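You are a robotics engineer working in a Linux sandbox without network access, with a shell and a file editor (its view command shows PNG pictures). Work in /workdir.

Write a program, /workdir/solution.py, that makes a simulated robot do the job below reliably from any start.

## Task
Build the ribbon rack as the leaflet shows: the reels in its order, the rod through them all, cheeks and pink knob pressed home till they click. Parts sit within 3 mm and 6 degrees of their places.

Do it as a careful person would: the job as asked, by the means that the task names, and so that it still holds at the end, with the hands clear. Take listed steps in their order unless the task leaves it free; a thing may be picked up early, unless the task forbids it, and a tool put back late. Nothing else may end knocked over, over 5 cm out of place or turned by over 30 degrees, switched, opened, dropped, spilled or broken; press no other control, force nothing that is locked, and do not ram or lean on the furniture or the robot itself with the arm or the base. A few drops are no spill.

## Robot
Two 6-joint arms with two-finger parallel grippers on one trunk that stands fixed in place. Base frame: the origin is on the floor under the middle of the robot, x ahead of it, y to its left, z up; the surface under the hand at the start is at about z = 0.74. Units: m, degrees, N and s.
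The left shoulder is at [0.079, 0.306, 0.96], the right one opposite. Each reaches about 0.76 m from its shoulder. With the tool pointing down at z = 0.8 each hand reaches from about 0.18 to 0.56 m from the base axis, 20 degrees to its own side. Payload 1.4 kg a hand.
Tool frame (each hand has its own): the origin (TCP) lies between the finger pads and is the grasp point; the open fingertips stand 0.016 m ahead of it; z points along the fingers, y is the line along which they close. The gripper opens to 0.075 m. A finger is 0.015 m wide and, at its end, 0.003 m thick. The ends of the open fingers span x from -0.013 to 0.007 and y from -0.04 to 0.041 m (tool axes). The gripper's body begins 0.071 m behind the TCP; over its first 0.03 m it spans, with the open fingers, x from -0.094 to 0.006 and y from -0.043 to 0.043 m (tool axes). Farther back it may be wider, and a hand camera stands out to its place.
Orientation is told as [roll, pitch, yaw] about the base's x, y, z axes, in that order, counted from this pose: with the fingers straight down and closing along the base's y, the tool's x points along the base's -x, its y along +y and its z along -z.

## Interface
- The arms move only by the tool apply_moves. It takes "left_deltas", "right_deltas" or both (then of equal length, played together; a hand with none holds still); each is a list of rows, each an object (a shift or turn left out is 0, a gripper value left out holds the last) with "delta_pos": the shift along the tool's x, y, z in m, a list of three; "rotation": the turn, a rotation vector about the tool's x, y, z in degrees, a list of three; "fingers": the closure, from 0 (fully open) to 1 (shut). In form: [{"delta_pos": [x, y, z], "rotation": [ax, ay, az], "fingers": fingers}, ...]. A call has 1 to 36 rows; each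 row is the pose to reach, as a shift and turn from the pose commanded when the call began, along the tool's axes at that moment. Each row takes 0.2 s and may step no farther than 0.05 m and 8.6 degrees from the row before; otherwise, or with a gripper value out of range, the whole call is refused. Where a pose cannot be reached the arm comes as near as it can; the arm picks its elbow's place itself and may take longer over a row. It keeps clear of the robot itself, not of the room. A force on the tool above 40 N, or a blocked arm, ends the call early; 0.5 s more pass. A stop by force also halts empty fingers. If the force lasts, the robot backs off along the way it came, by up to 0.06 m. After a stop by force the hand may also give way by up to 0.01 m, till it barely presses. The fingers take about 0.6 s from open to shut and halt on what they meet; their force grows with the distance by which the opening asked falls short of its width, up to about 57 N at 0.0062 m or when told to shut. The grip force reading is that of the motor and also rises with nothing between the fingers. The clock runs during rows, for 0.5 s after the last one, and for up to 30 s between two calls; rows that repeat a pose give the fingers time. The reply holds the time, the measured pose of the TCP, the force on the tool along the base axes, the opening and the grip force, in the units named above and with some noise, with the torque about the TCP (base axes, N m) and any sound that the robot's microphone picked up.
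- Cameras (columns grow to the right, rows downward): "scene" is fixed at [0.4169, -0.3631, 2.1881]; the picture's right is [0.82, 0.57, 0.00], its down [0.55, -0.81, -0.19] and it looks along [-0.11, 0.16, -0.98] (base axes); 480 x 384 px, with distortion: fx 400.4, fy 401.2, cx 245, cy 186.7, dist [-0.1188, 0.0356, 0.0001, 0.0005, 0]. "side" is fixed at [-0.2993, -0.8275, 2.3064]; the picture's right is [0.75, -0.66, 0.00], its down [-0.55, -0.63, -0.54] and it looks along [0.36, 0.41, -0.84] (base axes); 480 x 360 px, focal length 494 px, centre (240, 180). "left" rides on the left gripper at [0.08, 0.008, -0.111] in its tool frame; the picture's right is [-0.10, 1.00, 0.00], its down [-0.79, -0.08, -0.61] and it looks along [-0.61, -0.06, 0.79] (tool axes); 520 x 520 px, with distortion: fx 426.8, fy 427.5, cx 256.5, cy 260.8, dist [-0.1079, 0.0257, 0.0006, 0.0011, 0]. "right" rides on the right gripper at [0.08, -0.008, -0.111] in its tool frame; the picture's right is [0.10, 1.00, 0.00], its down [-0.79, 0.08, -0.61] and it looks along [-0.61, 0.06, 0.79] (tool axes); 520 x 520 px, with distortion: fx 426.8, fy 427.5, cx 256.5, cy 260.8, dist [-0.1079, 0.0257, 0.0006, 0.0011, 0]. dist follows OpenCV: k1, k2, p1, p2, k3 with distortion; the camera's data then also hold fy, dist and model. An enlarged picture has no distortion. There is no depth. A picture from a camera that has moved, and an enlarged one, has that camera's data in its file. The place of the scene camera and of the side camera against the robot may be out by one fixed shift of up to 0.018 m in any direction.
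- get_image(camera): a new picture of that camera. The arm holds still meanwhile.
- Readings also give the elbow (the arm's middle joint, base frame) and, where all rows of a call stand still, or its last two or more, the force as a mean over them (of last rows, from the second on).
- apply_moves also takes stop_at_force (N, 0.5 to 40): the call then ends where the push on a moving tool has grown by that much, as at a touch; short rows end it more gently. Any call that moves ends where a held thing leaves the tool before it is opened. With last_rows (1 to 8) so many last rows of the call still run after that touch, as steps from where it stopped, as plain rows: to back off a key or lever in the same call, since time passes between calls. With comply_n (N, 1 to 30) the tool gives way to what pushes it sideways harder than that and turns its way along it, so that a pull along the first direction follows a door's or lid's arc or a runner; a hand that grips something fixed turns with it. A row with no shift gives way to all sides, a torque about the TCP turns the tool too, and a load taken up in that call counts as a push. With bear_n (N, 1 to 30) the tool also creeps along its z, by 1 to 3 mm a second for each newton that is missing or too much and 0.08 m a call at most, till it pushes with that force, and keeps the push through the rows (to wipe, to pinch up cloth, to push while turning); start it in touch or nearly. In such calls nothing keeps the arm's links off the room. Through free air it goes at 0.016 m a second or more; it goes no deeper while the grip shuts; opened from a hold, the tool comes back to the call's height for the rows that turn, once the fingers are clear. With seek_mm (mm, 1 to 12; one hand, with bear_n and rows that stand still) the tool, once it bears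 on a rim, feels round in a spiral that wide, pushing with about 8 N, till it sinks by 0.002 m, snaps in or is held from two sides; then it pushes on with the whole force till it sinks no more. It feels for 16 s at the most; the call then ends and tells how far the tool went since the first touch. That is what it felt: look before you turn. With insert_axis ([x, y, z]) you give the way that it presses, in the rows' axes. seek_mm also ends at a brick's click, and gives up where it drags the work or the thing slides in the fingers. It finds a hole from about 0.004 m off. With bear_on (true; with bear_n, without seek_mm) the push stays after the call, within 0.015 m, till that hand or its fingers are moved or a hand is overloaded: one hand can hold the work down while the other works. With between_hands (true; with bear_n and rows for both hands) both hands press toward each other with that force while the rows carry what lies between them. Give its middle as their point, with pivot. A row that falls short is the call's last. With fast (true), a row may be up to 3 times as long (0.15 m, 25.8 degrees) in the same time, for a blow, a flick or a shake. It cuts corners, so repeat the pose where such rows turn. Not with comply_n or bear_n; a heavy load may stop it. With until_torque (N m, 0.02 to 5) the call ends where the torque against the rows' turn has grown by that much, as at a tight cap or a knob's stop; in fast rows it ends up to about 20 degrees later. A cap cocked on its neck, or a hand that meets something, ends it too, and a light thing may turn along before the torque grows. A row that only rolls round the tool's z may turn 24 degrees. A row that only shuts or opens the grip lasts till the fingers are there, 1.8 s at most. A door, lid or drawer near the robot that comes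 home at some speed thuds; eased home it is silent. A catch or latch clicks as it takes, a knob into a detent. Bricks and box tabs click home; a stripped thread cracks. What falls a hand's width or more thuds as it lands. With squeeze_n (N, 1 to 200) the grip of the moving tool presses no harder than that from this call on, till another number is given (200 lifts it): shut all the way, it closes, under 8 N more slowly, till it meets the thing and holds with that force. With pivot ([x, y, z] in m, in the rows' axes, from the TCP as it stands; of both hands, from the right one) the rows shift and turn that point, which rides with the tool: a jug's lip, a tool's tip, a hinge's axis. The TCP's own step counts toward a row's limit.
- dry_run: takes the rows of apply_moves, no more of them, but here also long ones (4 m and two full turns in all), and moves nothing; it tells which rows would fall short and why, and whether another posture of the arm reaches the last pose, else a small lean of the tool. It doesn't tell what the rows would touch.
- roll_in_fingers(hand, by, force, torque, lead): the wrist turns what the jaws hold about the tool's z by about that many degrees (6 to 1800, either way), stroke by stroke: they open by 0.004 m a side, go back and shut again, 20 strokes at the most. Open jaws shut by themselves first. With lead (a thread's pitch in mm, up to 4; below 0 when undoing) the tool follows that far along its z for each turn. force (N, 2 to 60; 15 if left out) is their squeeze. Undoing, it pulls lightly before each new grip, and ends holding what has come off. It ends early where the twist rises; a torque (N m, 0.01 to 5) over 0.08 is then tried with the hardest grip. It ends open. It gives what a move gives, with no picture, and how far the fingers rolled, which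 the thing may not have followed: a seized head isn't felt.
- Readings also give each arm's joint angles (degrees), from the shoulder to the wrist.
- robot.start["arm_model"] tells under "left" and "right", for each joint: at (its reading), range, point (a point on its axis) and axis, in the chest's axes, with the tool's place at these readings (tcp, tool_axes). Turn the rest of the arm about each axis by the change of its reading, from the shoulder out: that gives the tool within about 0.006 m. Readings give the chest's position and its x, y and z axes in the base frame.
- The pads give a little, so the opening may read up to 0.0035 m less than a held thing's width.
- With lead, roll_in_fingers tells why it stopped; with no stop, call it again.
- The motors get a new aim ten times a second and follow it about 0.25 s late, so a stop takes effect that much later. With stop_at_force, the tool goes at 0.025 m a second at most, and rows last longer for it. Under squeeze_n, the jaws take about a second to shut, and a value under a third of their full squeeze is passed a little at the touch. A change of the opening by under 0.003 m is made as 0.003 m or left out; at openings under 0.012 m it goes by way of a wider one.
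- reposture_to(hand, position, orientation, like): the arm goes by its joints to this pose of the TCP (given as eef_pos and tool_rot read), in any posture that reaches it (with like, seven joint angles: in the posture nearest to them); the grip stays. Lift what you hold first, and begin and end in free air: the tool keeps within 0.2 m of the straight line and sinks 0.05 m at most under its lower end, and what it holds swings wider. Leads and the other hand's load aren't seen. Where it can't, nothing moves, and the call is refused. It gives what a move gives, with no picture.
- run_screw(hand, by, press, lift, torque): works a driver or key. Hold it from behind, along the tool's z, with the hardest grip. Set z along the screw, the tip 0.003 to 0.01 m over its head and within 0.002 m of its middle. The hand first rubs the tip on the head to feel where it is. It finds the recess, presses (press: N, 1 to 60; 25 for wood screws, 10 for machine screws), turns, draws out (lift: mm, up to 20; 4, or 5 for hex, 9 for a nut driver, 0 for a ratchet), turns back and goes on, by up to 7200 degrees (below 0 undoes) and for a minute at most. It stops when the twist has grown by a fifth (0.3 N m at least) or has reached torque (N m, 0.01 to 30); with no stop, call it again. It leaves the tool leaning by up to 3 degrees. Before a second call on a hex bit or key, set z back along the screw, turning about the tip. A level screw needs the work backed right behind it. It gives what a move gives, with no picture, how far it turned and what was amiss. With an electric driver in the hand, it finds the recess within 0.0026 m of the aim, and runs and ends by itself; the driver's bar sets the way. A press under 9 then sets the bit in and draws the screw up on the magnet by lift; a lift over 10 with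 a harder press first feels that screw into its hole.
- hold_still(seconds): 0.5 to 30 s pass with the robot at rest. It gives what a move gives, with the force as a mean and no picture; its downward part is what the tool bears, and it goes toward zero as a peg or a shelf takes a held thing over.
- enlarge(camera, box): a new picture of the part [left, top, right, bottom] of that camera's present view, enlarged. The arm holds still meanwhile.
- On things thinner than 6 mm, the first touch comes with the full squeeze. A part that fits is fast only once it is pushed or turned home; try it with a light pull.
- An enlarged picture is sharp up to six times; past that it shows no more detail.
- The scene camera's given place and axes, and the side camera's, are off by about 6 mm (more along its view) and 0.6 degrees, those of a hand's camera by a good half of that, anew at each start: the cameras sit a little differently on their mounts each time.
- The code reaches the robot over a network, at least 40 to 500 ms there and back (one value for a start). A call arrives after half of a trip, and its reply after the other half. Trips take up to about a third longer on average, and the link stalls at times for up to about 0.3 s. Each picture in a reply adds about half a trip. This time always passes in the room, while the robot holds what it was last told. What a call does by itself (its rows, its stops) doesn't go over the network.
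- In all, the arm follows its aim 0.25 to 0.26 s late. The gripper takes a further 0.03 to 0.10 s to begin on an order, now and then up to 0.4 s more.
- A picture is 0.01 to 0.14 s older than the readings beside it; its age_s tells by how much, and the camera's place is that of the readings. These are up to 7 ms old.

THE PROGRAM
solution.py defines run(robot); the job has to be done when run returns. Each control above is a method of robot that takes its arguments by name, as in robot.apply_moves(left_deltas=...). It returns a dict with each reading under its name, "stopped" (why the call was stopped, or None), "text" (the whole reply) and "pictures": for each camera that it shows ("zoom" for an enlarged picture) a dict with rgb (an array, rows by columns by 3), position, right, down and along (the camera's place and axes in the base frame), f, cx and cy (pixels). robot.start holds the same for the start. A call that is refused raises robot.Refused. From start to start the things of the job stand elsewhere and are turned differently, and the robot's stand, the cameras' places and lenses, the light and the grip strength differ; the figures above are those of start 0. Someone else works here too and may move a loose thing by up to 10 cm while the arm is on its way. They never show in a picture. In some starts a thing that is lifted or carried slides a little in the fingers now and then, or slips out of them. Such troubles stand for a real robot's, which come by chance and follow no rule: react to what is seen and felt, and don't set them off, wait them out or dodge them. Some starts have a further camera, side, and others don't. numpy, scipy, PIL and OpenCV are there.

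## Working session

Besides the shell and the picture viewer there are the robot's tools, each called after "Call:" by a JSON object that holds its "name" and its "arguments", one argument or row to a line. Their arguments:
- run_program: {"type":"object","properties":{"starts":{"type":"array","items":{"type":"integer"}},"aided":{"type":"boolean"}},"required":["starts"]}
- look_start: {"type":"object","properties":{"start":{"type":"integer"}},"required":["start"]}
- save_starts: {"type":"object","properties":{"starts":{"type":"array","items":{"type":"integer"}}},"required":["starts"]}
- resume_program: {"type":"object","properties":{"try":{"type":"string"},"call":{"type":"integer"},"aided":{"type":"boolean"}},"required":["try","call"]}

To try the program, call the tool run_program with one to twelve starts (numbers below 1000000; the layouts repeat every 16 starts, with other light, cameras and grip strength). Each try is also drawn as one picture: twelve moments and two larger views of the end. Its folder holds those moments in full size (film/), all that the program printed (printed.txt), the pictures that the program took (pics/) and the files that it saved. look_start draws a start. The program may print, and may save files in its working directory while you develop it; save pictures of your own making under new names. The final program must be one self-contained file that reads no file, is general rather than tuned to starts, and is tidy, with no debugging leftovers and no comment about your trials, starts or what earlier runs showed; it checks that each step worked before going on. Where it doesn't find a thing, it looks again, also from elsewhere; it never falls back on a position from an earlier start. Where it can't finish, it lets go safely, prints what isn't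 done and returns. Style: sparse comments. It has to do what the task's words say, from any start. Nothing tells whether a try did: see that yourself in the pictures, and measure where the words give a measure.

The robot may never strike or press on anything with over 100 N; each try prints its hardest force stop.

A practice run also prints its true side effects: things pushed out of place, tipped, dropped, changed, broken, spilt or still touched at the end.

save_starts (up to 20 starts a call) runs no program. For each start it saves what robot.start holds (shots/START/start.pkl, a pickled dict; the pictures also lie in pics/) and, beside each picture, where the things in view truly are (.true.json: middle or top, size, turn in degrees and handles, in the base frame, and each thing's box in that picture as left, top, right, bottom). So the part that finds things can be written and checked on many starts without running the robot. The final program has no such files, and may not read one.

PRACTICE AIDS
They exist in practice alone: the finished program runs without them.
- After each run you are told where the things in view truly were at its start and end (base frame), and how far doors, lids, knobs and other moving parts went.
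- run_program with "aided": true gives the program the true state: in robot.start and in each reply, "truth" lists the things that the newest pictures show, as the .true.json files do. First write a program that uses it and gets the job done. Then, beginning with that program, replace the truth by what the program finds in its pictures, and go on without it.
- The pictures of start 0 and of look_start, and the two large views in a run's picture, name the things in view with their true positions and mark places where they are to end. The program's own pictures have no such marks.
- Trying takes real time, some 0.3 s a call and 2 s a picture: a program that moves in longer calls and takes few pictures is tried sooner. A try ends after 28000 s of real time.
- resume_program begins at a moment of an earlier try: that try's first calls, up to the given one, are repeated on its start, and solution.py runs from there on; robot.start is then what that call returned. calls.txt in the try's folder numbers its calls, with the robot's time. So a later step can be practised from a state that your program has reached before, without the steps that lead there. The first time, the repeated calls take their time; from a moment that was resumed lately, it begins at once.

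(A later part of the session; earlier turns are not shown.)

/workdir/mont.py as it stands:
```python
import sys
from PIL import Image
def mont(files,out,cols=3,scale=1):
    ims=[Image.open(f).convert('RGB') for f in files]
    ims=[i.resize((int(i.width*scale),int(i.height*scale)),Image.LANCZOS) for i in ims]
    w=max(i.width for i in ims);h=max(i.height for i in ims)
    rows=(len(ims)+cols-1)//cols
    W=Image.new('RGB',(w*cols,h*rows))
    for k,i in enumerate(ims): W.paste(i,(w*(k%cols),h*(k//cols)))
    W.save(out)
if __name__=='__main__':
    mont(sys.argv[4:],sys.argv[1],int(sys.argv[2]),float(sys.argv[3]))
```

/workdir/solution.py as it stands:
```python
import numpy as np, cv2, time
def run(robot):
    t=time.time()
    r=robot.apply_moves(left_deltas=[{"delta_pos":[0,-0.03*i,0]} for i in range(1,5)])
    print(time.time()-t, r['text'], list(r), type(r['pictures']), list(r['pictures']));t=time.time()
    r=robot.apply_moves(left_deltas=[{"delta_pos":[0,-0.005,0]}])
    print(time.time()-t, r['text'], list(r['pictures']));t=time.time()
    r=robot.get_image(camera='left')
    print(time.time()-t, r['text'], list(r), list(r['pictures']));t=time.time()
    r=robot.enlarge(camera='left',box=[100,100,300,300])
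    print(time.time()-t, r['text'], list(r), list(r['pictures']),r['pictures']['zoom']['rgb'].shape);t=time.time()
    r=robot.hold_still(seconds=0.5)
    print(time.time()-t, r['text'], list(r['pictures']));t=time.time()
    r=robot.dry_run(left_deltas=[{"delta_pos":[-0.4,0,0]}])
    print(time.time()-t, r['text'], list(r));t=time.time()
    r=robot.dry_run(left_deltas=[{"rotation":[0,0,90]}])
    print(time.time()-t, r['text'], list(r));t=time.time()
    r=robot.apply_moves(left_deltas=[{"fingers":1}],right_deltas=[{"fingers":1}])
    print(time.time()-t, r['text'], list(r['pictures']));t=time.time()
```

Call:
{"name": "run_program", "arguments": {
  "starts": [1],
  "aided": true
}}

```text
start 1: the program ran to its end; ended at 6 s after 8 calls; force stops 0; side effects: none; picture: runs/004_start1/film.png
truly, at the start (base frame, m): ribbon rack base middle [0.439, 0.073, 0.759], turned -110.0 degrees; red ribbon reel middle [0.49, -0.326, 0.775], turned -1.0 degrees; yellow ribbon reel middle [0.371, -0.289, 0.775], turned -1.0 degrees; green ribbon reel middle [0.493, -0.176, 0.775], turned 0.0 degrees; blue ribbon reel middle [0.372, -0.209, 0.775], turned -1.0 degrees; purple ribbon reel middle [0.491, -0.251, 0.775], turned -1.0 degrees; rack rod middle [0.319, 0.402, 0.774], turned -10.0 degrees; rack cheek middle [0.476, 0.42, 0.782], turned -100.0 degrees; rack cheek middle [0.458, 0.322, 0.782], turned -100.0 degrees; end knob middle [0.386, 0.325, 0.764], turned -10.0 degrees; ribbon rack frame parts board middle [0.408, 0.382, 0.756], turned -100.0 degrees; ribbon rack reel parts board middle [0.431, -0.25, 0.754], turned -91.0 degrees
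truly, at the end (base frame, m): ribbon rack base middle [0.439, 0.073, 0.759], turned -110.0 degrees; red ribbon reel middle [0.49, -0.326, 0.775], turned -1.0 degrees; yellow ribbon reel middle [0.371, -0.289, 0.775], turned -1.0 degrees; green ribbon reel middle [0.493, -0.176, 0.775], turned 0.0 degrees; blue ribbon reel middle [0.372, -0.209, 0.775], turned -1.0 degrees; purple ribbon reel middle [0.491, -0.251, 0.775], turned -1.0 degrees; rack rod middle [0.319, 0.402, 0.774], turned -10.0 degrees; rack cheek middle [0.476, 0.42, 0.782], turned -100.0 degrees; rack cheek middle [0.458, 0.322, 0.782], turned -100.0 degrees; end knob middle [0.386, 0.325, 0.764], turned -10.0 degrees; ribbon rack frame parts board middle [0.408, 0.382, 0.756], turned -100.0 degrees; ribbon rack reel parts board middle [0.431, -0.25, 0.754], turned -91.0 degrees
allow a turn about the tool's z of: [100.0, -150.0]
chest position: [0.0, -0.0001, 0.96]
chest axes: [[1.0, 0.0, 0.0], [0.0, 1.0, 0.0], [0.0, 0.0, 1.0]] []
1.3552920818328857 taken ['stopped', 'text', 'taken', 'truth', 'pictures'] ['left']
1.0351319313049316 2.53 times; it has an f, cx and cy of its own ['stopped', 'text', '2.53 times; it has an f, cx and cy of its own', 'truth', 'pictures'] ['zoom'] (520, 520, 3)
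1.5434563159942627 time_s: 4.5
left_eef_pos: [0.2371, 0.3722, 0.9606]
left_tool_rot: [-0.3, 1.4, 0.5]
left_contact_force: [3.3, 2.1, 0.7]
left_mean force: [2.58, 1.67, 1.02]
left_ft_torque: [0.0, -0.06, -0.07]
left_finger_gap: 0.075
left_finger_force: 0.1
left_joint angles: [-18.1, -7.1, 0.0, 115.9, 72.6, 90.1, -17.6]
left_elbow: [0.048, 0.2961, 1.2219]
right_eef_pos: [0.2695, -0.0602, 1.0092]
right_tool_rot: [-0.3, -1.4, 1.0]
right_contact_force: [0.6, 0.5, 0.2]
right_mean force: [0.2, 0.09, -0.28]
right_ft_torque: [0.01, 0.0, -0.04]
right_finger_gap: 0.075
right_finger_force: 0.0
right_joint angles: [44.1, 16.9, 0.0, 78.2, 84.1, 91.2, 43.1]
right_elbow: [0.1291, -0.2329, 1.213]
chest position: [0.0, -0.0001, 0.96]
chest axes: [[1.0, 0.0, 0.0], [0.0, 1.0, 0.0], [0.0, 0.0, 1.0]] []
0.36071324348449707 left hand would fall short: row 1 (row 1: joint 4 at its end (1 is at the shoulder); short by 0.172 m and 0.0 degrees; no clear posture reaches the last pose from here) ['stopped', 'text', 'left hand would fall short', 'truth', 'pictures']
0.3460216522216797 every row is in reach ['stopped', 'text', 'every row is in reach', 'truth', 'pictures']
1.191453218460083 time_s: 6.3
left_eef_pos: [0.2362, 0.3717, 0.961]
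left_tool_rot: [-0.3, 1.2, 0.7]
left_contact_force: [3.3, 1.4, 1.5]
left_mean force: [2.95, 1.69, 1.08]
left_ft_torque: [0.01, 0.0, -0.03]
left_finger_gap: 0.0
left_finger_force: 37.5
left_joint angles: [-18.1, -7.5, 0.0, 116.2, 72.6, 90.1, -17.4]
left_elbow: [0.0461, 0.2951, 1.2219]
right_eef_pos: [0.2695, -0.0602, 1.0092]
right_tool_rot: [-0.3, -1.4, 1.0]
right_contact_force: [-0.6, 0.3, 0.7]
right_mean force: [-0.05, -0.08, -0.26]
right_ft_torque: [-0.01, 0.0, -0.03]
right_finger_gap: 0.0
right_finger_force: 38.3
right_joint angles: [44.1, 16.9, 0.0, 78.2, 84.1, 91.2, 43.1]
right_elbow: [0.1291, -0.2329, 1.213]
left joints allow a turn about the tool's z of: [100.0, -150.0]
right joints allow a turn about the tool's z of: [70.0, -170.0]
chest position: [0.0, -0.0001, 0.96]
chest axes: [[1.0, 0.0, 0.0], [0.0, 1.0, 0.0], [0.0, 0.0, 1.0]] []
```

```bash
cd /workdir && cat runs/004*/printed.txt; ls runs/004*/pics; cat runs/004*/calls.txt
```

```text
1.007669448852539 time_s: 1.5
left_eef_pos: [0.2366, 0.3776, 0.9613]
left_tool_rot: [-0.3, 1.2, -1.0]
left_contact_force: [2.8, 1.8, 2.1]
left_ft_torque: [0.07, -0.07, -0.04]
left_finger_gap: 0.075
left_finger_force: 0.1
left_joint angles: [-19.2, -7.1, 0.0, 115.7, 72.6, 90.1, -20.2]
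left_elbow: [0.048, 0.2961, 1.2219]
right_eef_pos: [0.2695, -0.0602, 1.0092]
right_tool_rot: [-0.3, -1.4, 1.0]
right_contact_force: [-0.7, 0.3, 0.9]
right_ft_torque: [-0.02, 0.0, 0.0]
right_finger_gap: 0.075
right_finger_force: 0.1
right_joint angles: [44.1, 16.9, 0.0, 78.2, 84.1, 91.2, 43.1]
right_elbow: [0.1291, -0.2329, 1.213]
left joints allow a turn about the tool's z of: [100.0, -150.0]
chest position: [0.0, -0.0001, 0.96]
chest axes: [[1.0, 0.0, 0.0], [0.0, 1.0, 0.0], [0.0, 0.0, 1.0]] ['stopped', 'text', 'time_s', 'left_eef_pos', 'left_tool_rot', 'left_contact_force', 'left_ft_torque', 'left_finger_gap', 'left_finger_force', 'left_joint angles', 'left_elbow', 'right_eef_pos', 'right_tool_rot', 'right_contact_force', 'right_ft_torque', 'right_finger_gap', 'right_finger_force', 'right_joint angles', 'right_elbow', "left joints allow a turn about the tool's z of", 'chest position', 'chest axes', 'truth', 'pictures'] <class 'dict'> []
0.763286828994751 time_s: 2.4
left_eef_pos: [0.2372, 0.3725, 0.9607]
left_tool_rot: [-0.3, 1.3, 0.3]
left_contact_force: [2.1, 1.2, 1.1]
left_ft_torque: [0.03, 0.01, -0.05]
left_finger_gap: 0.075
left_finger_force: 0.0
left_joint angles: [-18.1, -7.1, 0.0, 115.9, 72.6, 90.1, -17.8]
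left_elbow: [0.048, 0.2961, 1.2219]
right_eef_pos: [0.2695, -0.0602, 1.0092]
right_tool_rot: [-0.3, -1.4, 1.0]
right_contact_force: [0.7, 0.5, 0.1]
right_ft_torque: [-0.03, 0.06, -0.01]
right_finger_gap: 0.075
right_finger_force: 0.0
right_joint angles: [44.1, 16.9, 0.0, 78.2, 84.1, 91.2, 43.1]
right_elbow: [0.1291, -0.2329, 1.213]
left joints allow a turn about the tool's z of: [100.0, -150.0]
chest position: [0.0, -0.0001, 0.96]
chest axes: [[1.0, 0.0, 0.0], [0.0, 1.0, 0.0], [0.0, 0.0, 1.0]] []
1.3552920818328857 taken ['stopped', 'text', 'taken', 'truth', 'pictures'] ['left']
1.0351319313049316 2.53 times; it has an f, cx and cy of its own ['stopped', 'text', '2.53 times; it has an f, cx and cy of its own', 'truth', 'pictures'] ['zoom'] (520, 520, 3)
1.5434563159942627 time_s: 4.5
left_eef_pos: [0.2371, 0.3722, 0.9606]
left_tool_rot: [-0.3, 1.4, 0.5]
left_contact_force: [3.3, 2.1, 0.7]
left_mean force: [2.58, 1.67, 1.02]
left_ft_torque: [0.0, -0.06, -0.07]
left_finger_gap: 0.075
left_finger_force: 0.1
left_joint angles: [-18.1, -7.1, 0.0, 115.9, 72.6, 90.1, -17.6]
left_elbow: [0.048, 0.2961, 1.2219]
right_eef_pos: [0.2695, -0.0602, 1.0092]
right_tool_rot: [-0.3, -1.4, 1.0]
right_contact_force: [0.6, 0.5, 0.2]
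right_mean force: [0.2, 0.09, -0.28]
right_ft_torque: [0.01, 0.0, -0.04]
right_finger_gap: 0.075
right_finger_force: 0.0
right_joint angles: [44.1, 16.9, 0.0, 78.2, 84.1, 91.2, 43.1]
right_elbow: [0.1291, -0.2329, 1.213]
chest position: [0.0, -0.0001, 0.96]
chest axes: [[1.0, 0.0, 0.0], [0.0, 1.0, 0.0], [0.0, 0.0, 1.0]] []
0.36071324348449707 left hand would fall short: row 1 (row 1: joint 4 at its end (1 is at the shoulder); short by 0.172 m and 0.0 degrees; no clear posture reaches the last pose from here) ['stopped', 'text', 'left hand would fall short', 'truth', 'pictures']
0.3460216522216797 every row is in reach ['stopped', 'text', 'every row is in reach', 'truth', 'pictures']
1.191453218460083 time_s: 6.3
left_eef_pos: [0.2362, 0.3717, 0.961]
left_tool_rot: [-0.3, 1.2, 0.7]
left_contact_force: [3.3, 1.4, 1.5]
left_mean force: [2.95, 1.69, 1.08]
left_ft_torque: [0.01, 0.0, -0.03]
left_finger_gap: 0.0
left_finger_force: 37.5
left_joint angles: [-18.1, -7.5, 0.0, 116.2, 72.6, 90.1, -17.4]
left_elbow: [0.0461, 0.2951, 1.2219]
right_eef_pos: [0.2695, -0.0602, 1.0092]
right_tool_rot: [-0.3, -1.4, 1.0]
right_contact_force: [-0.6, 0.3, 0.7]
right_mean force: [-0.05, -0.08, -0.26]
right_ft_torque: [-0.01, 0.0, -0.03]
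right_finger_gap: 0.0
right_finger_force: 38.3
right_joint angles: [44.1, 16.9, 0.0, 78.2, 84.1, 91.2, 43.1]
right_elbow: [0.1291, -0.2329, 1.213]
left joints allow a turn about the tool's z of: [100.0, -150.0]
right joints allow a turn about the tool's z of: [70.0, -170.0]
chest position: [0.0, -0.0001, 0.96]
chest axes: [[1.0, 0.0, 0.0], [0.0, 1.0, 0.0], [0.0, 0.0, 1.0]] []
000_left.json
000_left.png
000_right.json
000_right.png
000_scene.json
000_scene.png
000_side.json
000_side.png
003_left.json
003_left.png
004_zoom.json
004_zoom.png
1 1.5 s apply_moves
2 2.4 s apply_moves
3 2.7 s get_image
4 3.1 s enlarge
5 4.5 s hold_still
6 4.7 s dry_run
7 5.0 s dry_run
8 6.3 s apply_moves
```

```bash
cd /workdir
cat > dev/lib0.py <<'E'
import numpy as np, pickle, time
from scipy.spatial.transform import Rotation as Rot
R0=np.diag([-1.,1,-1])
def rv(v): return Rot.from_rotvec(v).as_matrix()
def rvec(R): return Rot.from_matrix(R).as_rotvec()
def rpy(a): return Rot.from_euler('xyz',a,degrees=True).as_matrix()@R0
class Rec:
    def __init__(s,robot):
        s.r=robot;s.log=[('start',{},robot.start)];s.state=robot.start
        s.cmd={h:(np.array(robot.start[h+'_eef_pos']),rpy(robot.start[h+'_tool_rot'])) for h in('left','right')}
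    def call(s,name,tag=None,**k):
        r=getattr(s.r,name)(**k)
        if 'left_eef_pos' in r: s.state=r
        s.log.append((name,dict(k,tag=tag,cmd=dict(s.cmd),state={a:b for a,b in s.state.items() if a!='pictures'}),r))
        if r.get('stopped'): print('STOP',r['stopped'])
        return r
    def save(s): pickle.dump(s.log,open('log.pkl','wb'))
    def goto(s,tg,fingers=None,step=0.035,hold=0,tag=None,**k):
        D={};n=1
        for h,(p,R) in tg.items():
            p0,Rc=s.cmd[h]
            D[h]=(Rc.T@(np.array(p)-p0),np.degrees(rvec(Rc.T@R)))
            n=max(n,int(np.ceil(max(np.linalg.norm(D[h][0])/step,np.linalg.norm(D[h][1])/7))))
            s.cmd[h]=(np.array(p,float),R)
        a={}
        for h,(d,w) in D.items():
            a[h+'_deltas']=[dict(delta_pos=list(map(float,d*min(i,n)/n)),rotation=list(map(float,w*min(i,n)/n)),**({} if fingers is None else {'fingers':fingers})) for i in range(1,n+1+hold)]
        return s.call('apply_moves',tag=tag,**a,**k)
    def pic(s,cam,tag=None): return s.call('get_image',tag=tag,camera=cam)['pictures'][cam]
    def zoom(s,cam,box,tag=None): return s.call('enlarge',tag=tag,camera=cam,box=[int(b) for b in box])['pictures']['zoom']
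def proj(p,P):
    d=np.array(P)-p['position']
    x,y,z=d@p['right'],d@p['down'],d@p['along']
    x/=z;y/=z
    k=1+(p['dist'][0]*(x*x+y*y)+p['dist'][1]*(x*x+y*y)**2 if 'dist' in p else 0)
    return p['cx']+p['f']*x*k,p['cy']+p['f']*y*k
def lookpose(P,R,d):
    cam=np.array([0.08,0,-0.111]);al=np.array([-0.61,0,0.79])
    return np.array(P)-R@(cam+al*d-np.array([0.79,0,0.61])*d*0.25),R
E
cat > dev/e1.py <<'E'
def run(robot):
    r=Rec(robot)
    T={}
    for t in robot.start['truth']: T.setdefault(t['name'],t)
    try:
        r.goto({'left':([0.25,0.55,1.0],rpy([0,0,30])),'right':([0.25,-0.55,1.0],rpy([0,0,-30]))})
        for cam in ('scene','side'):
            p=r.pic(cam)
            for n,w in (('ribbon rack base',40),('rack cheek',32),('rack rod',40),('purple ribbon reel',32)):
                u,v=proj(p,T[n]['centre']); r.zoom(cam,[u-w,v-w*.8,u+w,v+w*.8],tag=n)
        B=np.array(T['ribbon rack base']['centre'])
        for off,ang,d in (([0,0,0],[0,25,0],0.32),([0,0.08,0],[0,20,0],0.22),([0,0.08,0],[0,0,-70],0.22),([0,0,0],[0,-20,-30],0.27)):
            r.goto({'left':lookpose(B+off,rpy(ang),d)})
            p=r.pic('left','base'); r.zoom('left',[150,50,370,270],'base')
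        for n,ang,d in (('rack cheek',[0,0,0],0.25),('rack cheek',[0,-10,-70],0.22),('end knob',[0,-10,-70],0.2),('end knob',[0,15,15],0.2),('rack rod',[0,20,15],0.3)):
            r.goto({'left':lookpose(T[n]['centre'],rpy(ang),d)})
            p=r.pic('left',n); r.zoom('left',[150,50,370,270],n)
        r.goto({'left':([0.25,0.55,1.0],rpy([0,0,30]))})
        for off,ang,d in (([0,-0.08,0],[0,0,70],0.22),):
            r.goto({'right':lookpose(B+off,rpy(ang),d)})
            p=r.pic('right','base'); r.zoom('right',[150,50,370,270],'base')
        for n,ang,d in (('purple ribbon reel',[0,0,0],0.25),('purple ribbon reel',[0,0,80],0.22)):
            r.goto({'right':lookpose(T[n]['centre'],rpy(ang),d)})
            p=r.pic('right',n); r.zoom('right',[150,50,370,270],n)
    finally: r.save()
E
cat dev/lib0.py dev/e1.py > solution.py
```

```text
(no output)
```

Call:
{"name": "run_program", "arguments": {
  "starts": [4],
  "aided": true
}}

```text
start 4: the program ran to its end; ended at 44 s after 48 calls; force stops 0; side effects: rb red is still touched; picture: runs/005_start4/film.png
truly, at the start (base frame, m): ribbon rack base middle [0.385, 0.003, 0.759], turned -94.0 degrees; red ribbon reel middle [0.413, -0.391, 0.775], turned 2.0 degrees; yellow ribbon reel middle [0.292, -0.359, 0.775], turned 2.0 degrees; green ribbon reel middle [0.409, -0.241, 0.775], turned 2.0 degrees; blue ribbon reel middle [0.29, -0.279, 0.775], turned 2.0 degrees; purple ribbon reel middle [0.411, -0.316, 0.775], turned 2.0 degrees; rack rod middle [0.297, 0.331, 0.774], turned 17.0 degrees; rack cheek middle [0.427, 0.42, 0.782], turned -73.0 degrees; rack cheek middle [0.457, 0.324, 0.782], turned -73.0 degrees; end knob middle [0.391, 0.293, 0.764], turned 17.0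 degrees; ribbon rack reel parts board middle [0.351, -0.317, 0.754], turned -88.0 degrees; ribbon rack frame parts board middle [0.385, 0.354, 0.756], turned -73.0 degrees
truly, at the end (base frame, m): ribbon rack base middle [0.385, 0.003, 0.759], turned -94.0 degrees; red ribbon reel middle [0.415, -0.395, 0.776], turned 92.0 degrees; yellow ribbon reel middle [0.294, -0.363, 0.775], turned -178.0 degrees; green ribbon reel middle [0.409, -0.244, 0.775], turned -179.0 degrees; blue ribbon reel middle [0.291, -0.283, 0.775], turned -178.0 degrees; purple ribbon reel middle [0.412, -0.319, 0.775], turned 179.0 degrees; rack rod middle [0.296, 0.329, 0.774], turned 17.0 degrees; rack cheek middle [0.426, 0.417, 0.782], turned -73.0 degrees; rack cheek middle [0.456, 0.322, 0.782], turned -73.0 degrees; end knob middle [0.39, 0.291, 0.764], turned 17.0 degrees; ribbon rack reel parts board middle [0.352, -0.321, 0.754], turned -88.0 degrees; doll quilt middle [0.591, -0.532, 0.759], its own corners [[0.567, -0.574, 0.741], [0.502, -0.521, 0.741], [0.723, -0.532, 0.741], [0.675, -0.647, 0.741]], 26% lying open; ribbon rack frame parts board middle [0.384, 0.352, 0.756], turned -73.0 degrees
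```

```bash
cd /workdir && ls runs/005*; ls runs/005*/pics/*.png | xargs -n1 basename | tr '\n' ' '
```

```text
calls.txt
film
film.png
log.pkl
pics
printed.txt
solution.py
000_left.png 000_right.png 000_scene.png 000_side.png 002_scene.png 003_zoom.png 004_zoom.png 005_zoom.png 006_zoom.png 007_side.png 008_zoom.png 009_zoom.png 010_zoom.png 011_zoom.png 014_left.png 015_zoom.png 017_left.png 018_zoom.png 021_left.png 022_zoom.png 024_left.png 025_zoom.png 028_left.png 029_zoom.png 031_left.png 032_zoom.png 035_left.png 036_zoom.png 038_left.png 039_zoom.png 042_left.png 043_zoom.png 047_right.png 048_zoom.png 050_right.png 051_zoom.png 054_right.png 055_zoom.png 
```

View /workdir/runs/005_start4/film.png

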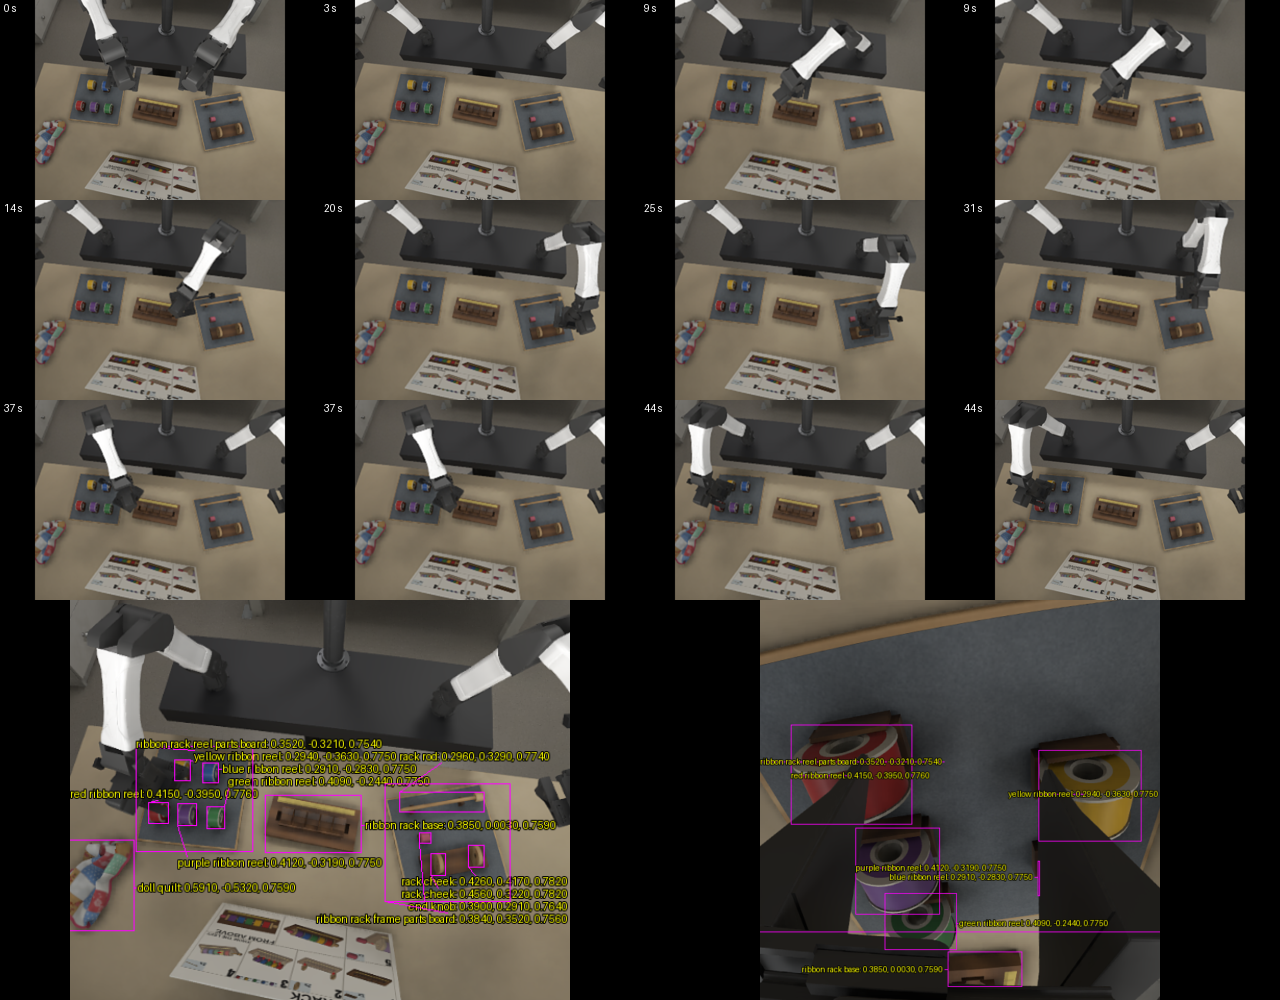

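```bash
cd /workdir/runs/005_start4/pics && python3 ../../../mont.py ../../../pics/m.png 4 0.95 014_left.png 015_zoom.png 017_left.png 018_zoom.png 021_left.png 022_zoom.png 024_left.png 025_zoom.png 028_left.png 029_zoom.png 031_left.png 032_zoom.png;  python3 ../../../mont.py ../../../pics/m2.png 4 0.95 035_left.png 036_zoom.png 038_left.png 039_zoom.png 042_left.png 043_zoom.png 047_right.png 048_zoom.png 050_right.png 051_zoom.png 054_right.png 055_zoom.png
```

```text
(no output)
```

View /workdir/pics/m.png

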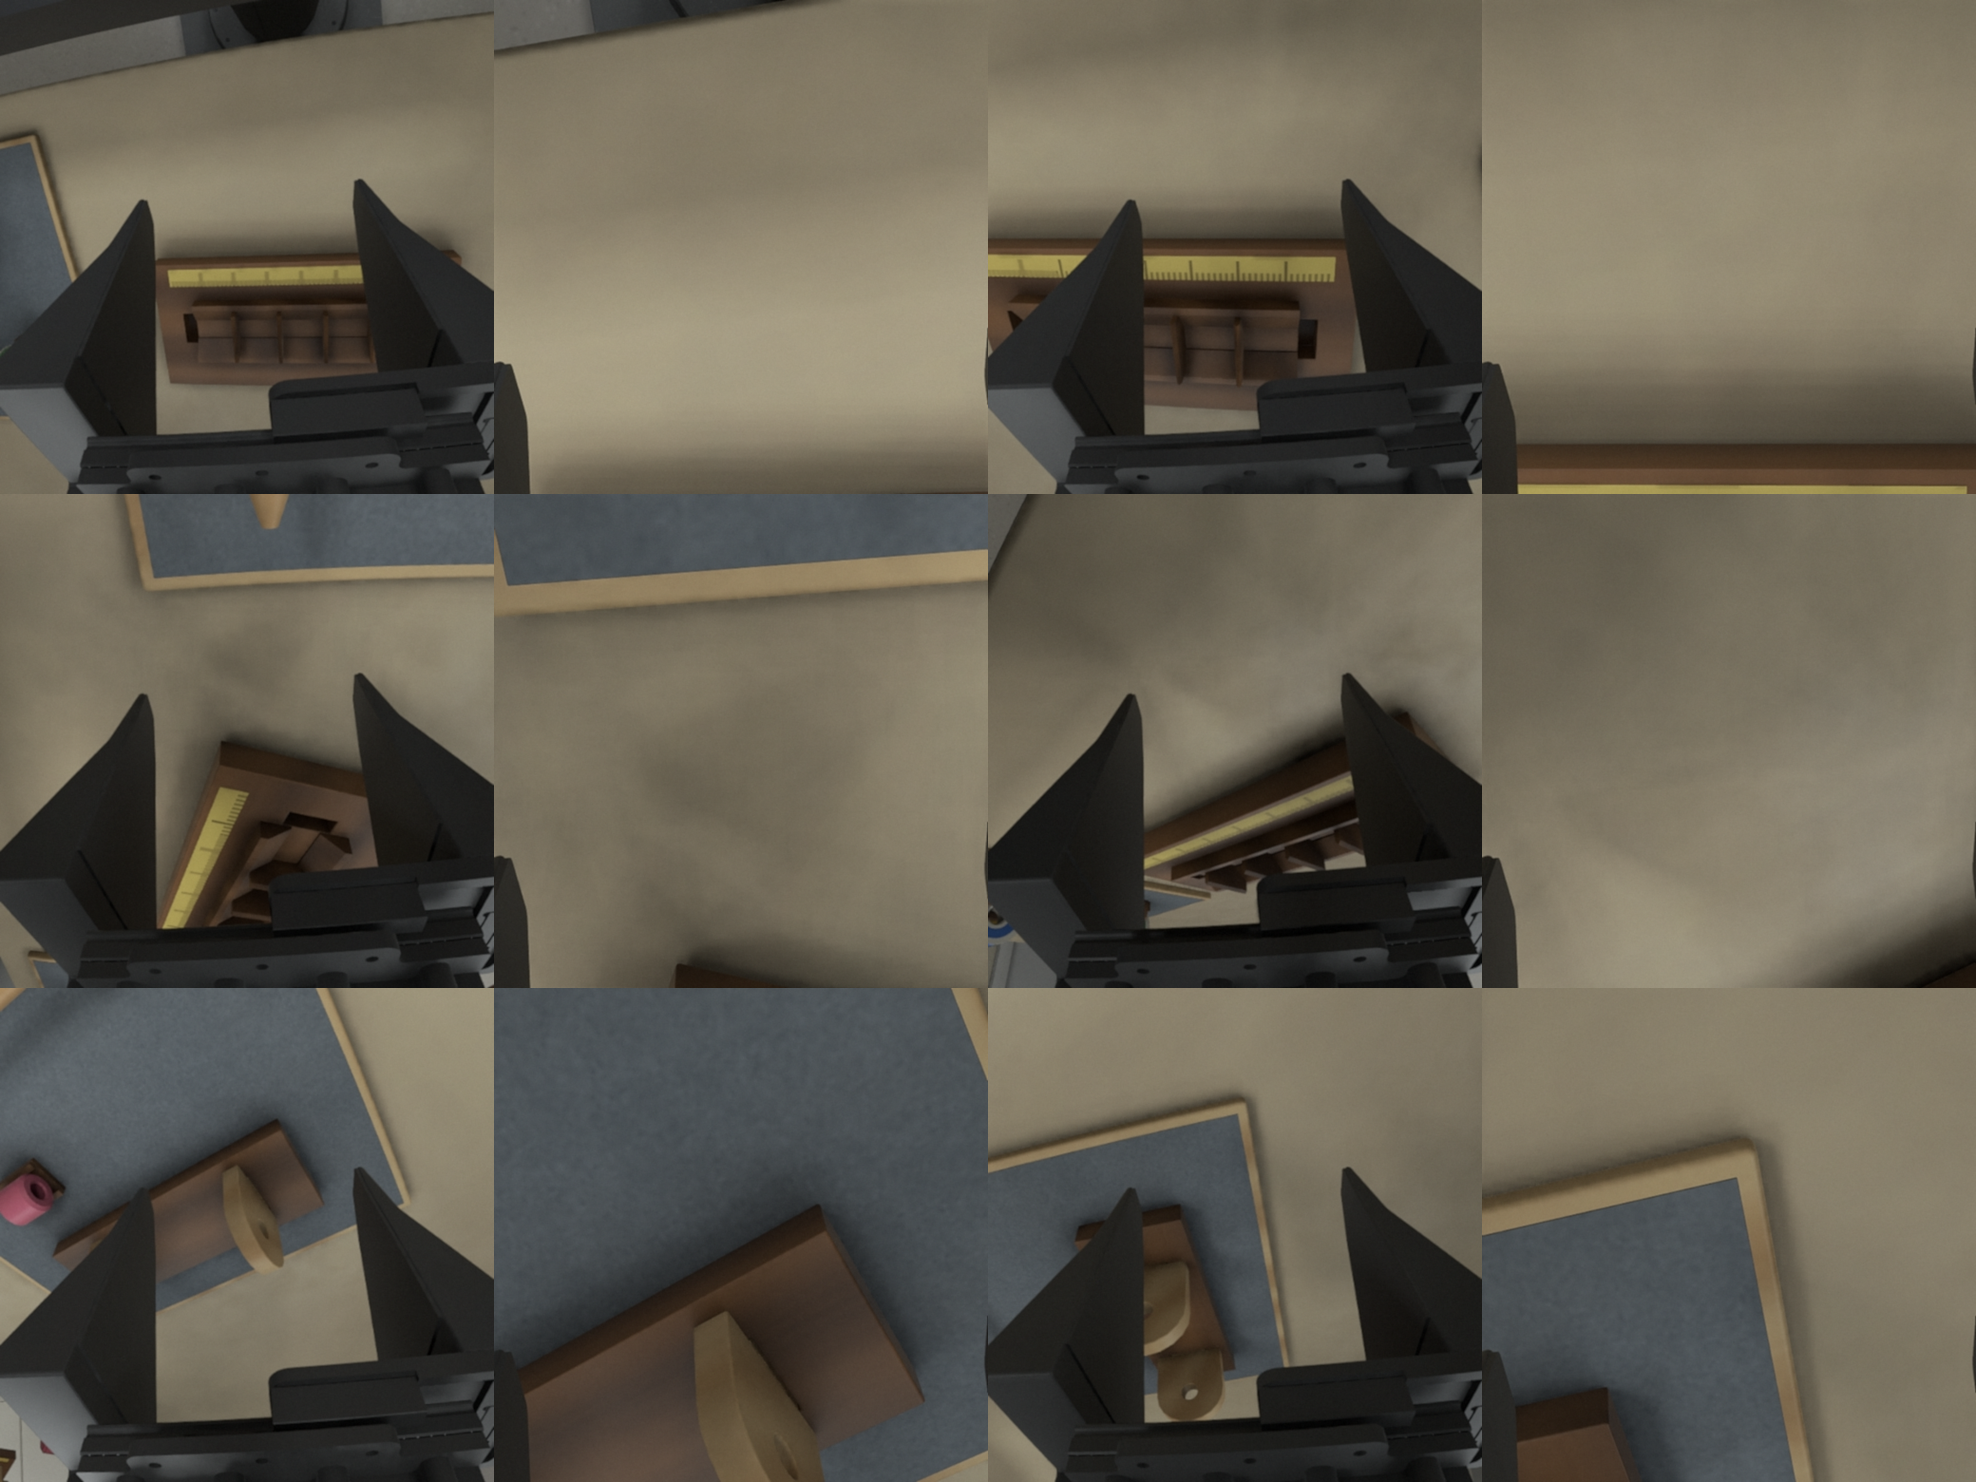

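View /workdir/pics/m2.png

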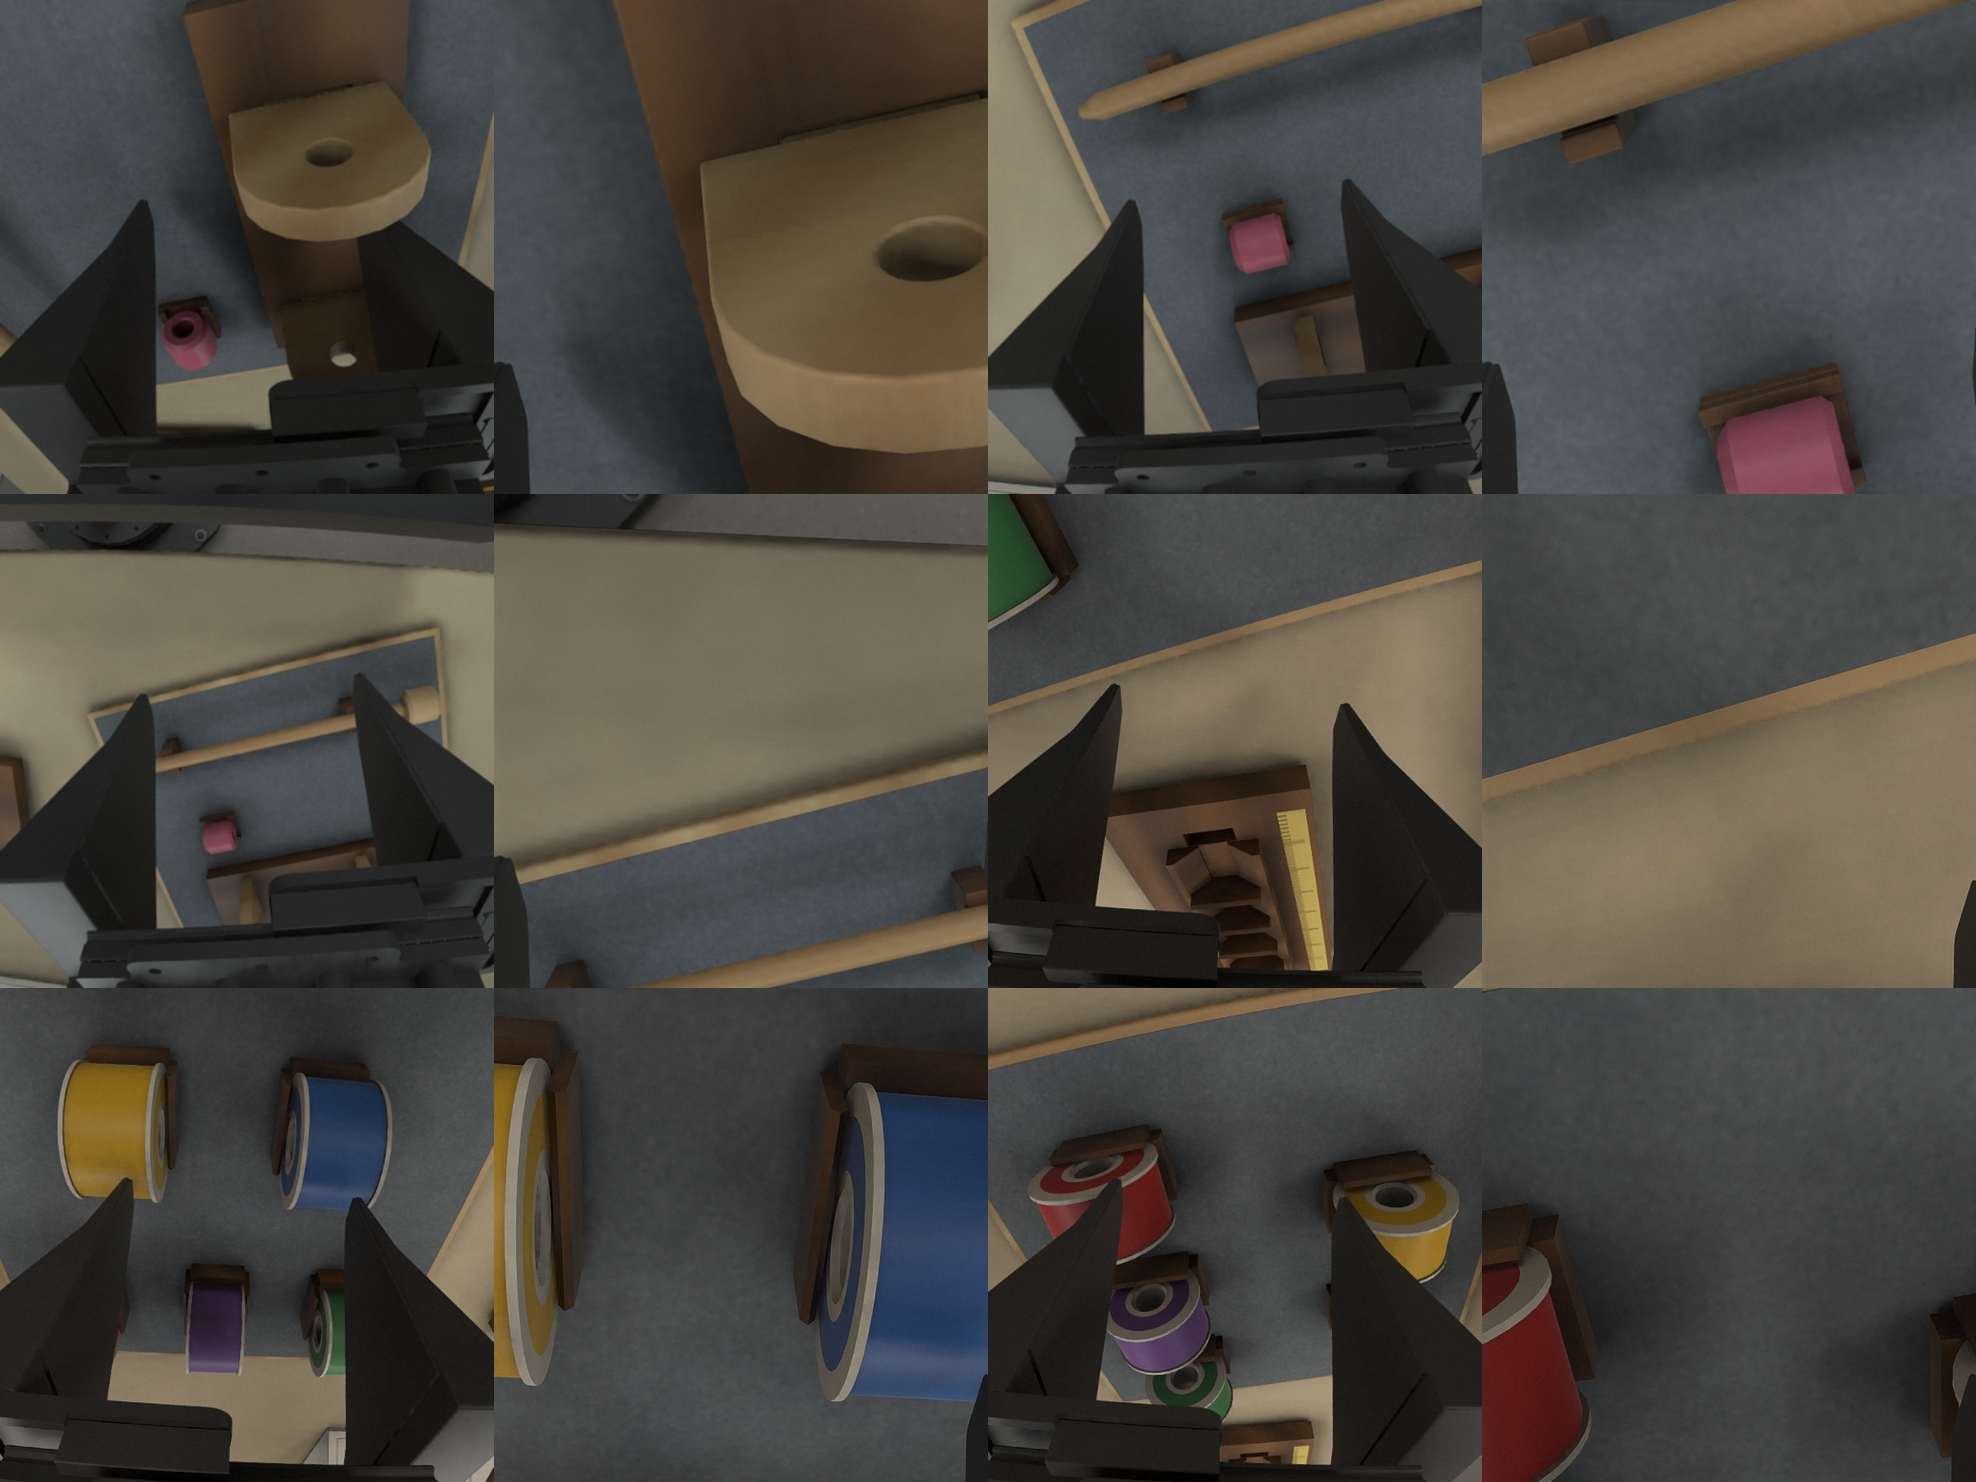

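```bash
cd /workdir && sed -i 's/cam+al\*d-np.array(\[0.79,0,0.61\])\*d\*0.25/cam+al*d+np.array([0.79,0,0.61])*d*0.33/' dev/lib0.py && cat > dev/e1.py <<'E'
def run(robot):
    r=Rec(robot)
    T={}
    for t in robot.start['truth']: T.setdefault(t['name'],t)
    def look(h,P,ang,d,tag):
        p,R=lookpose(P,rpy(ang),d)
        while p[2]<0.85:
            d+=0.01;p,R=lookpose(P,rpy(ang),d)
        r.goto({h:(p,R)})
        r.pic(h,tag); r.zoom(h,[146,10,366,230],tag)
    try:
        r.goto({'left':([0.25,0.55,1.0],rpy([0,0,30])),'right':([0.25,-0.55,1.0],rpy([0,0,-30]))})
        B=np.array(T['ribbon rack base']['centre'])
        for off,ang,d in (([0,0,0],[0,10,0],0.28),([0,0.08,0],[0,10,0],0.18),([0,0.08,0],[0,-15,-70],0.2),([0,0.08,0],[0,-45,-85],0.2),([0,0,0],[0,-35,-20],0.27)):
            look('left',B+off,ang,d,'base')
        for n,ang,d in (('rack cheek',[0,-35,-70],0.2),('end knob',[0,-35,-70],0.2),('end knob',[0,-10,15],0.2),('rack rod',[0,10,15],0.3)):
            look('left',T[n]['centre'],ang,d,n)
        r.goto({'left':([0.25,0.55,1.0],rpy([0,0,30]))})
        for off,ang,d in (([0,-0.08,0],[0,-30,80],0.2),):
            look('right',B+off,ang,d,'base')
        for n,ang,d in (('purple ribbon reel',[0,0,0],0.2),('red ribbon reel',[0,-30,80],0.2)):
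            look('right',T[n]['centre'],ang,d,n)
    finally: r.save()
E
cat dev/lib0.py dev/e1.py > solution.py
```

```text
(no output)
```

Call:
{"name": "run_program", "arguments": {
  "starts": [5],
  "aided": true
}}

```text
start 5: the program ran to its end; ended at 43 s after 38 calls; force stops 0; side effects: none; picture: runs/006_start5/film.png
truly, at the start (base frame, m): ribbon rack base middle [0.47, -0.057, 0.759], turned -91.0 degrees; red ribbon reel middle [0.451, -0.435, 0.775], turned -8.0 degrees; yellow ribbon reel middle [0.337, -0.383, 0.775], turned -8.0 degrees; green ribbon reel middle [0.472, -0.286, 0.775], turned -7.0 degrees; blue ribbon reel middle [0.348, -0.304, 0.775], turned -8.0 degrees; purple ribbon reel middle [0.462, -0.36, 0.775], turned -8.0 degrees; rack rod middle [0.342, 0.27, 0.774], turned 11.0 degrees; rack cheek middle [0.482, 0.344, 0.782], turned -79.0 degrees; rack cheek middle [0.501, 0.246, 0.782], turned -79.0 degrees; end knob middle [0.432, 0.223, 0.764], turned 11.0 degrees; ribbon rack reel parts board middle [0.402, -0.352, 0.754], turned -98.0 degrees; ribbon rack frame parts board middle [0.432, 0.284, 0.756], turned -79.0 degrees; leaflet middle [0.748, -0.047, 0.873], turned -85.0 degrees
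truly, at the end (base frame, m): ribbon rack base middle [0.47, -0.057, 0.759], turned -91.0 degrees; red ribbon reel middle [0.451, -0.435, 0.775], turned -8.0 degrees; yellow ribbon reel middle [0.337, -0.383, 0.775], turned -8.0 degrees; green ribbon reel middle [0.472, -0.286, 0.775], turned -7.0 degrees; blue ribbon reel middle [0.348, -0.304, 0.775], turned -8.0 degrees; purple ribbon reel middle [0.462, -0.36, 0.775], turned -8.0 degrees; rack rod middle [0.342, 0.27, 0.774], turned 11.0 degrees; rack cheek middle [0.482, 0.344, 0.782], turned -79.0 degrees; rack cheek middle [0.501, 0.246, 0.782], turned -79.0 degrees; end knob middle [0.432, 0.223, 0.764], turned 11.0 degrees; ribbon rack reel parts board middle [0.402, -0.352, 0.754], turned -98.0 degrees; doll quilt middle [0.641, -0.582, 0.759], its own corners [[0.617, -0.625, 0.741], [0.552, -0.571, 0.741], [0.772, -0.583, 0.741], [0.724, -0.697, 0.741]], 26% lying open
```

```bash
cd /workdir/runs/006*/pics && F=($(ls *.png | grep -v ^000)); echo ${F[@]}; python3 ../../../mont.py ../../../pics/m.png 4 0.95 ${F[@]:0:12};  python3 ../../../mont.py ../../../pics/m2.png 4 0.95 ${F[@]:12:12}
```

```text
004_left.png 005_zoom.png 007_left.png 008_zoom.png 011_left.png 012_zoom.png 014_left.png 015_zoom.png 018_left.png 019_zoom.png 021_left.png 022_zoom.png 025_left.png 026_zoom.png 028_left.png 029_zoom.png 032_left.png 033_zoom.png 037_right.png 038_zoom.png 040_right.png 041_zoom.png 044_right.png 045_zoom.png
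```

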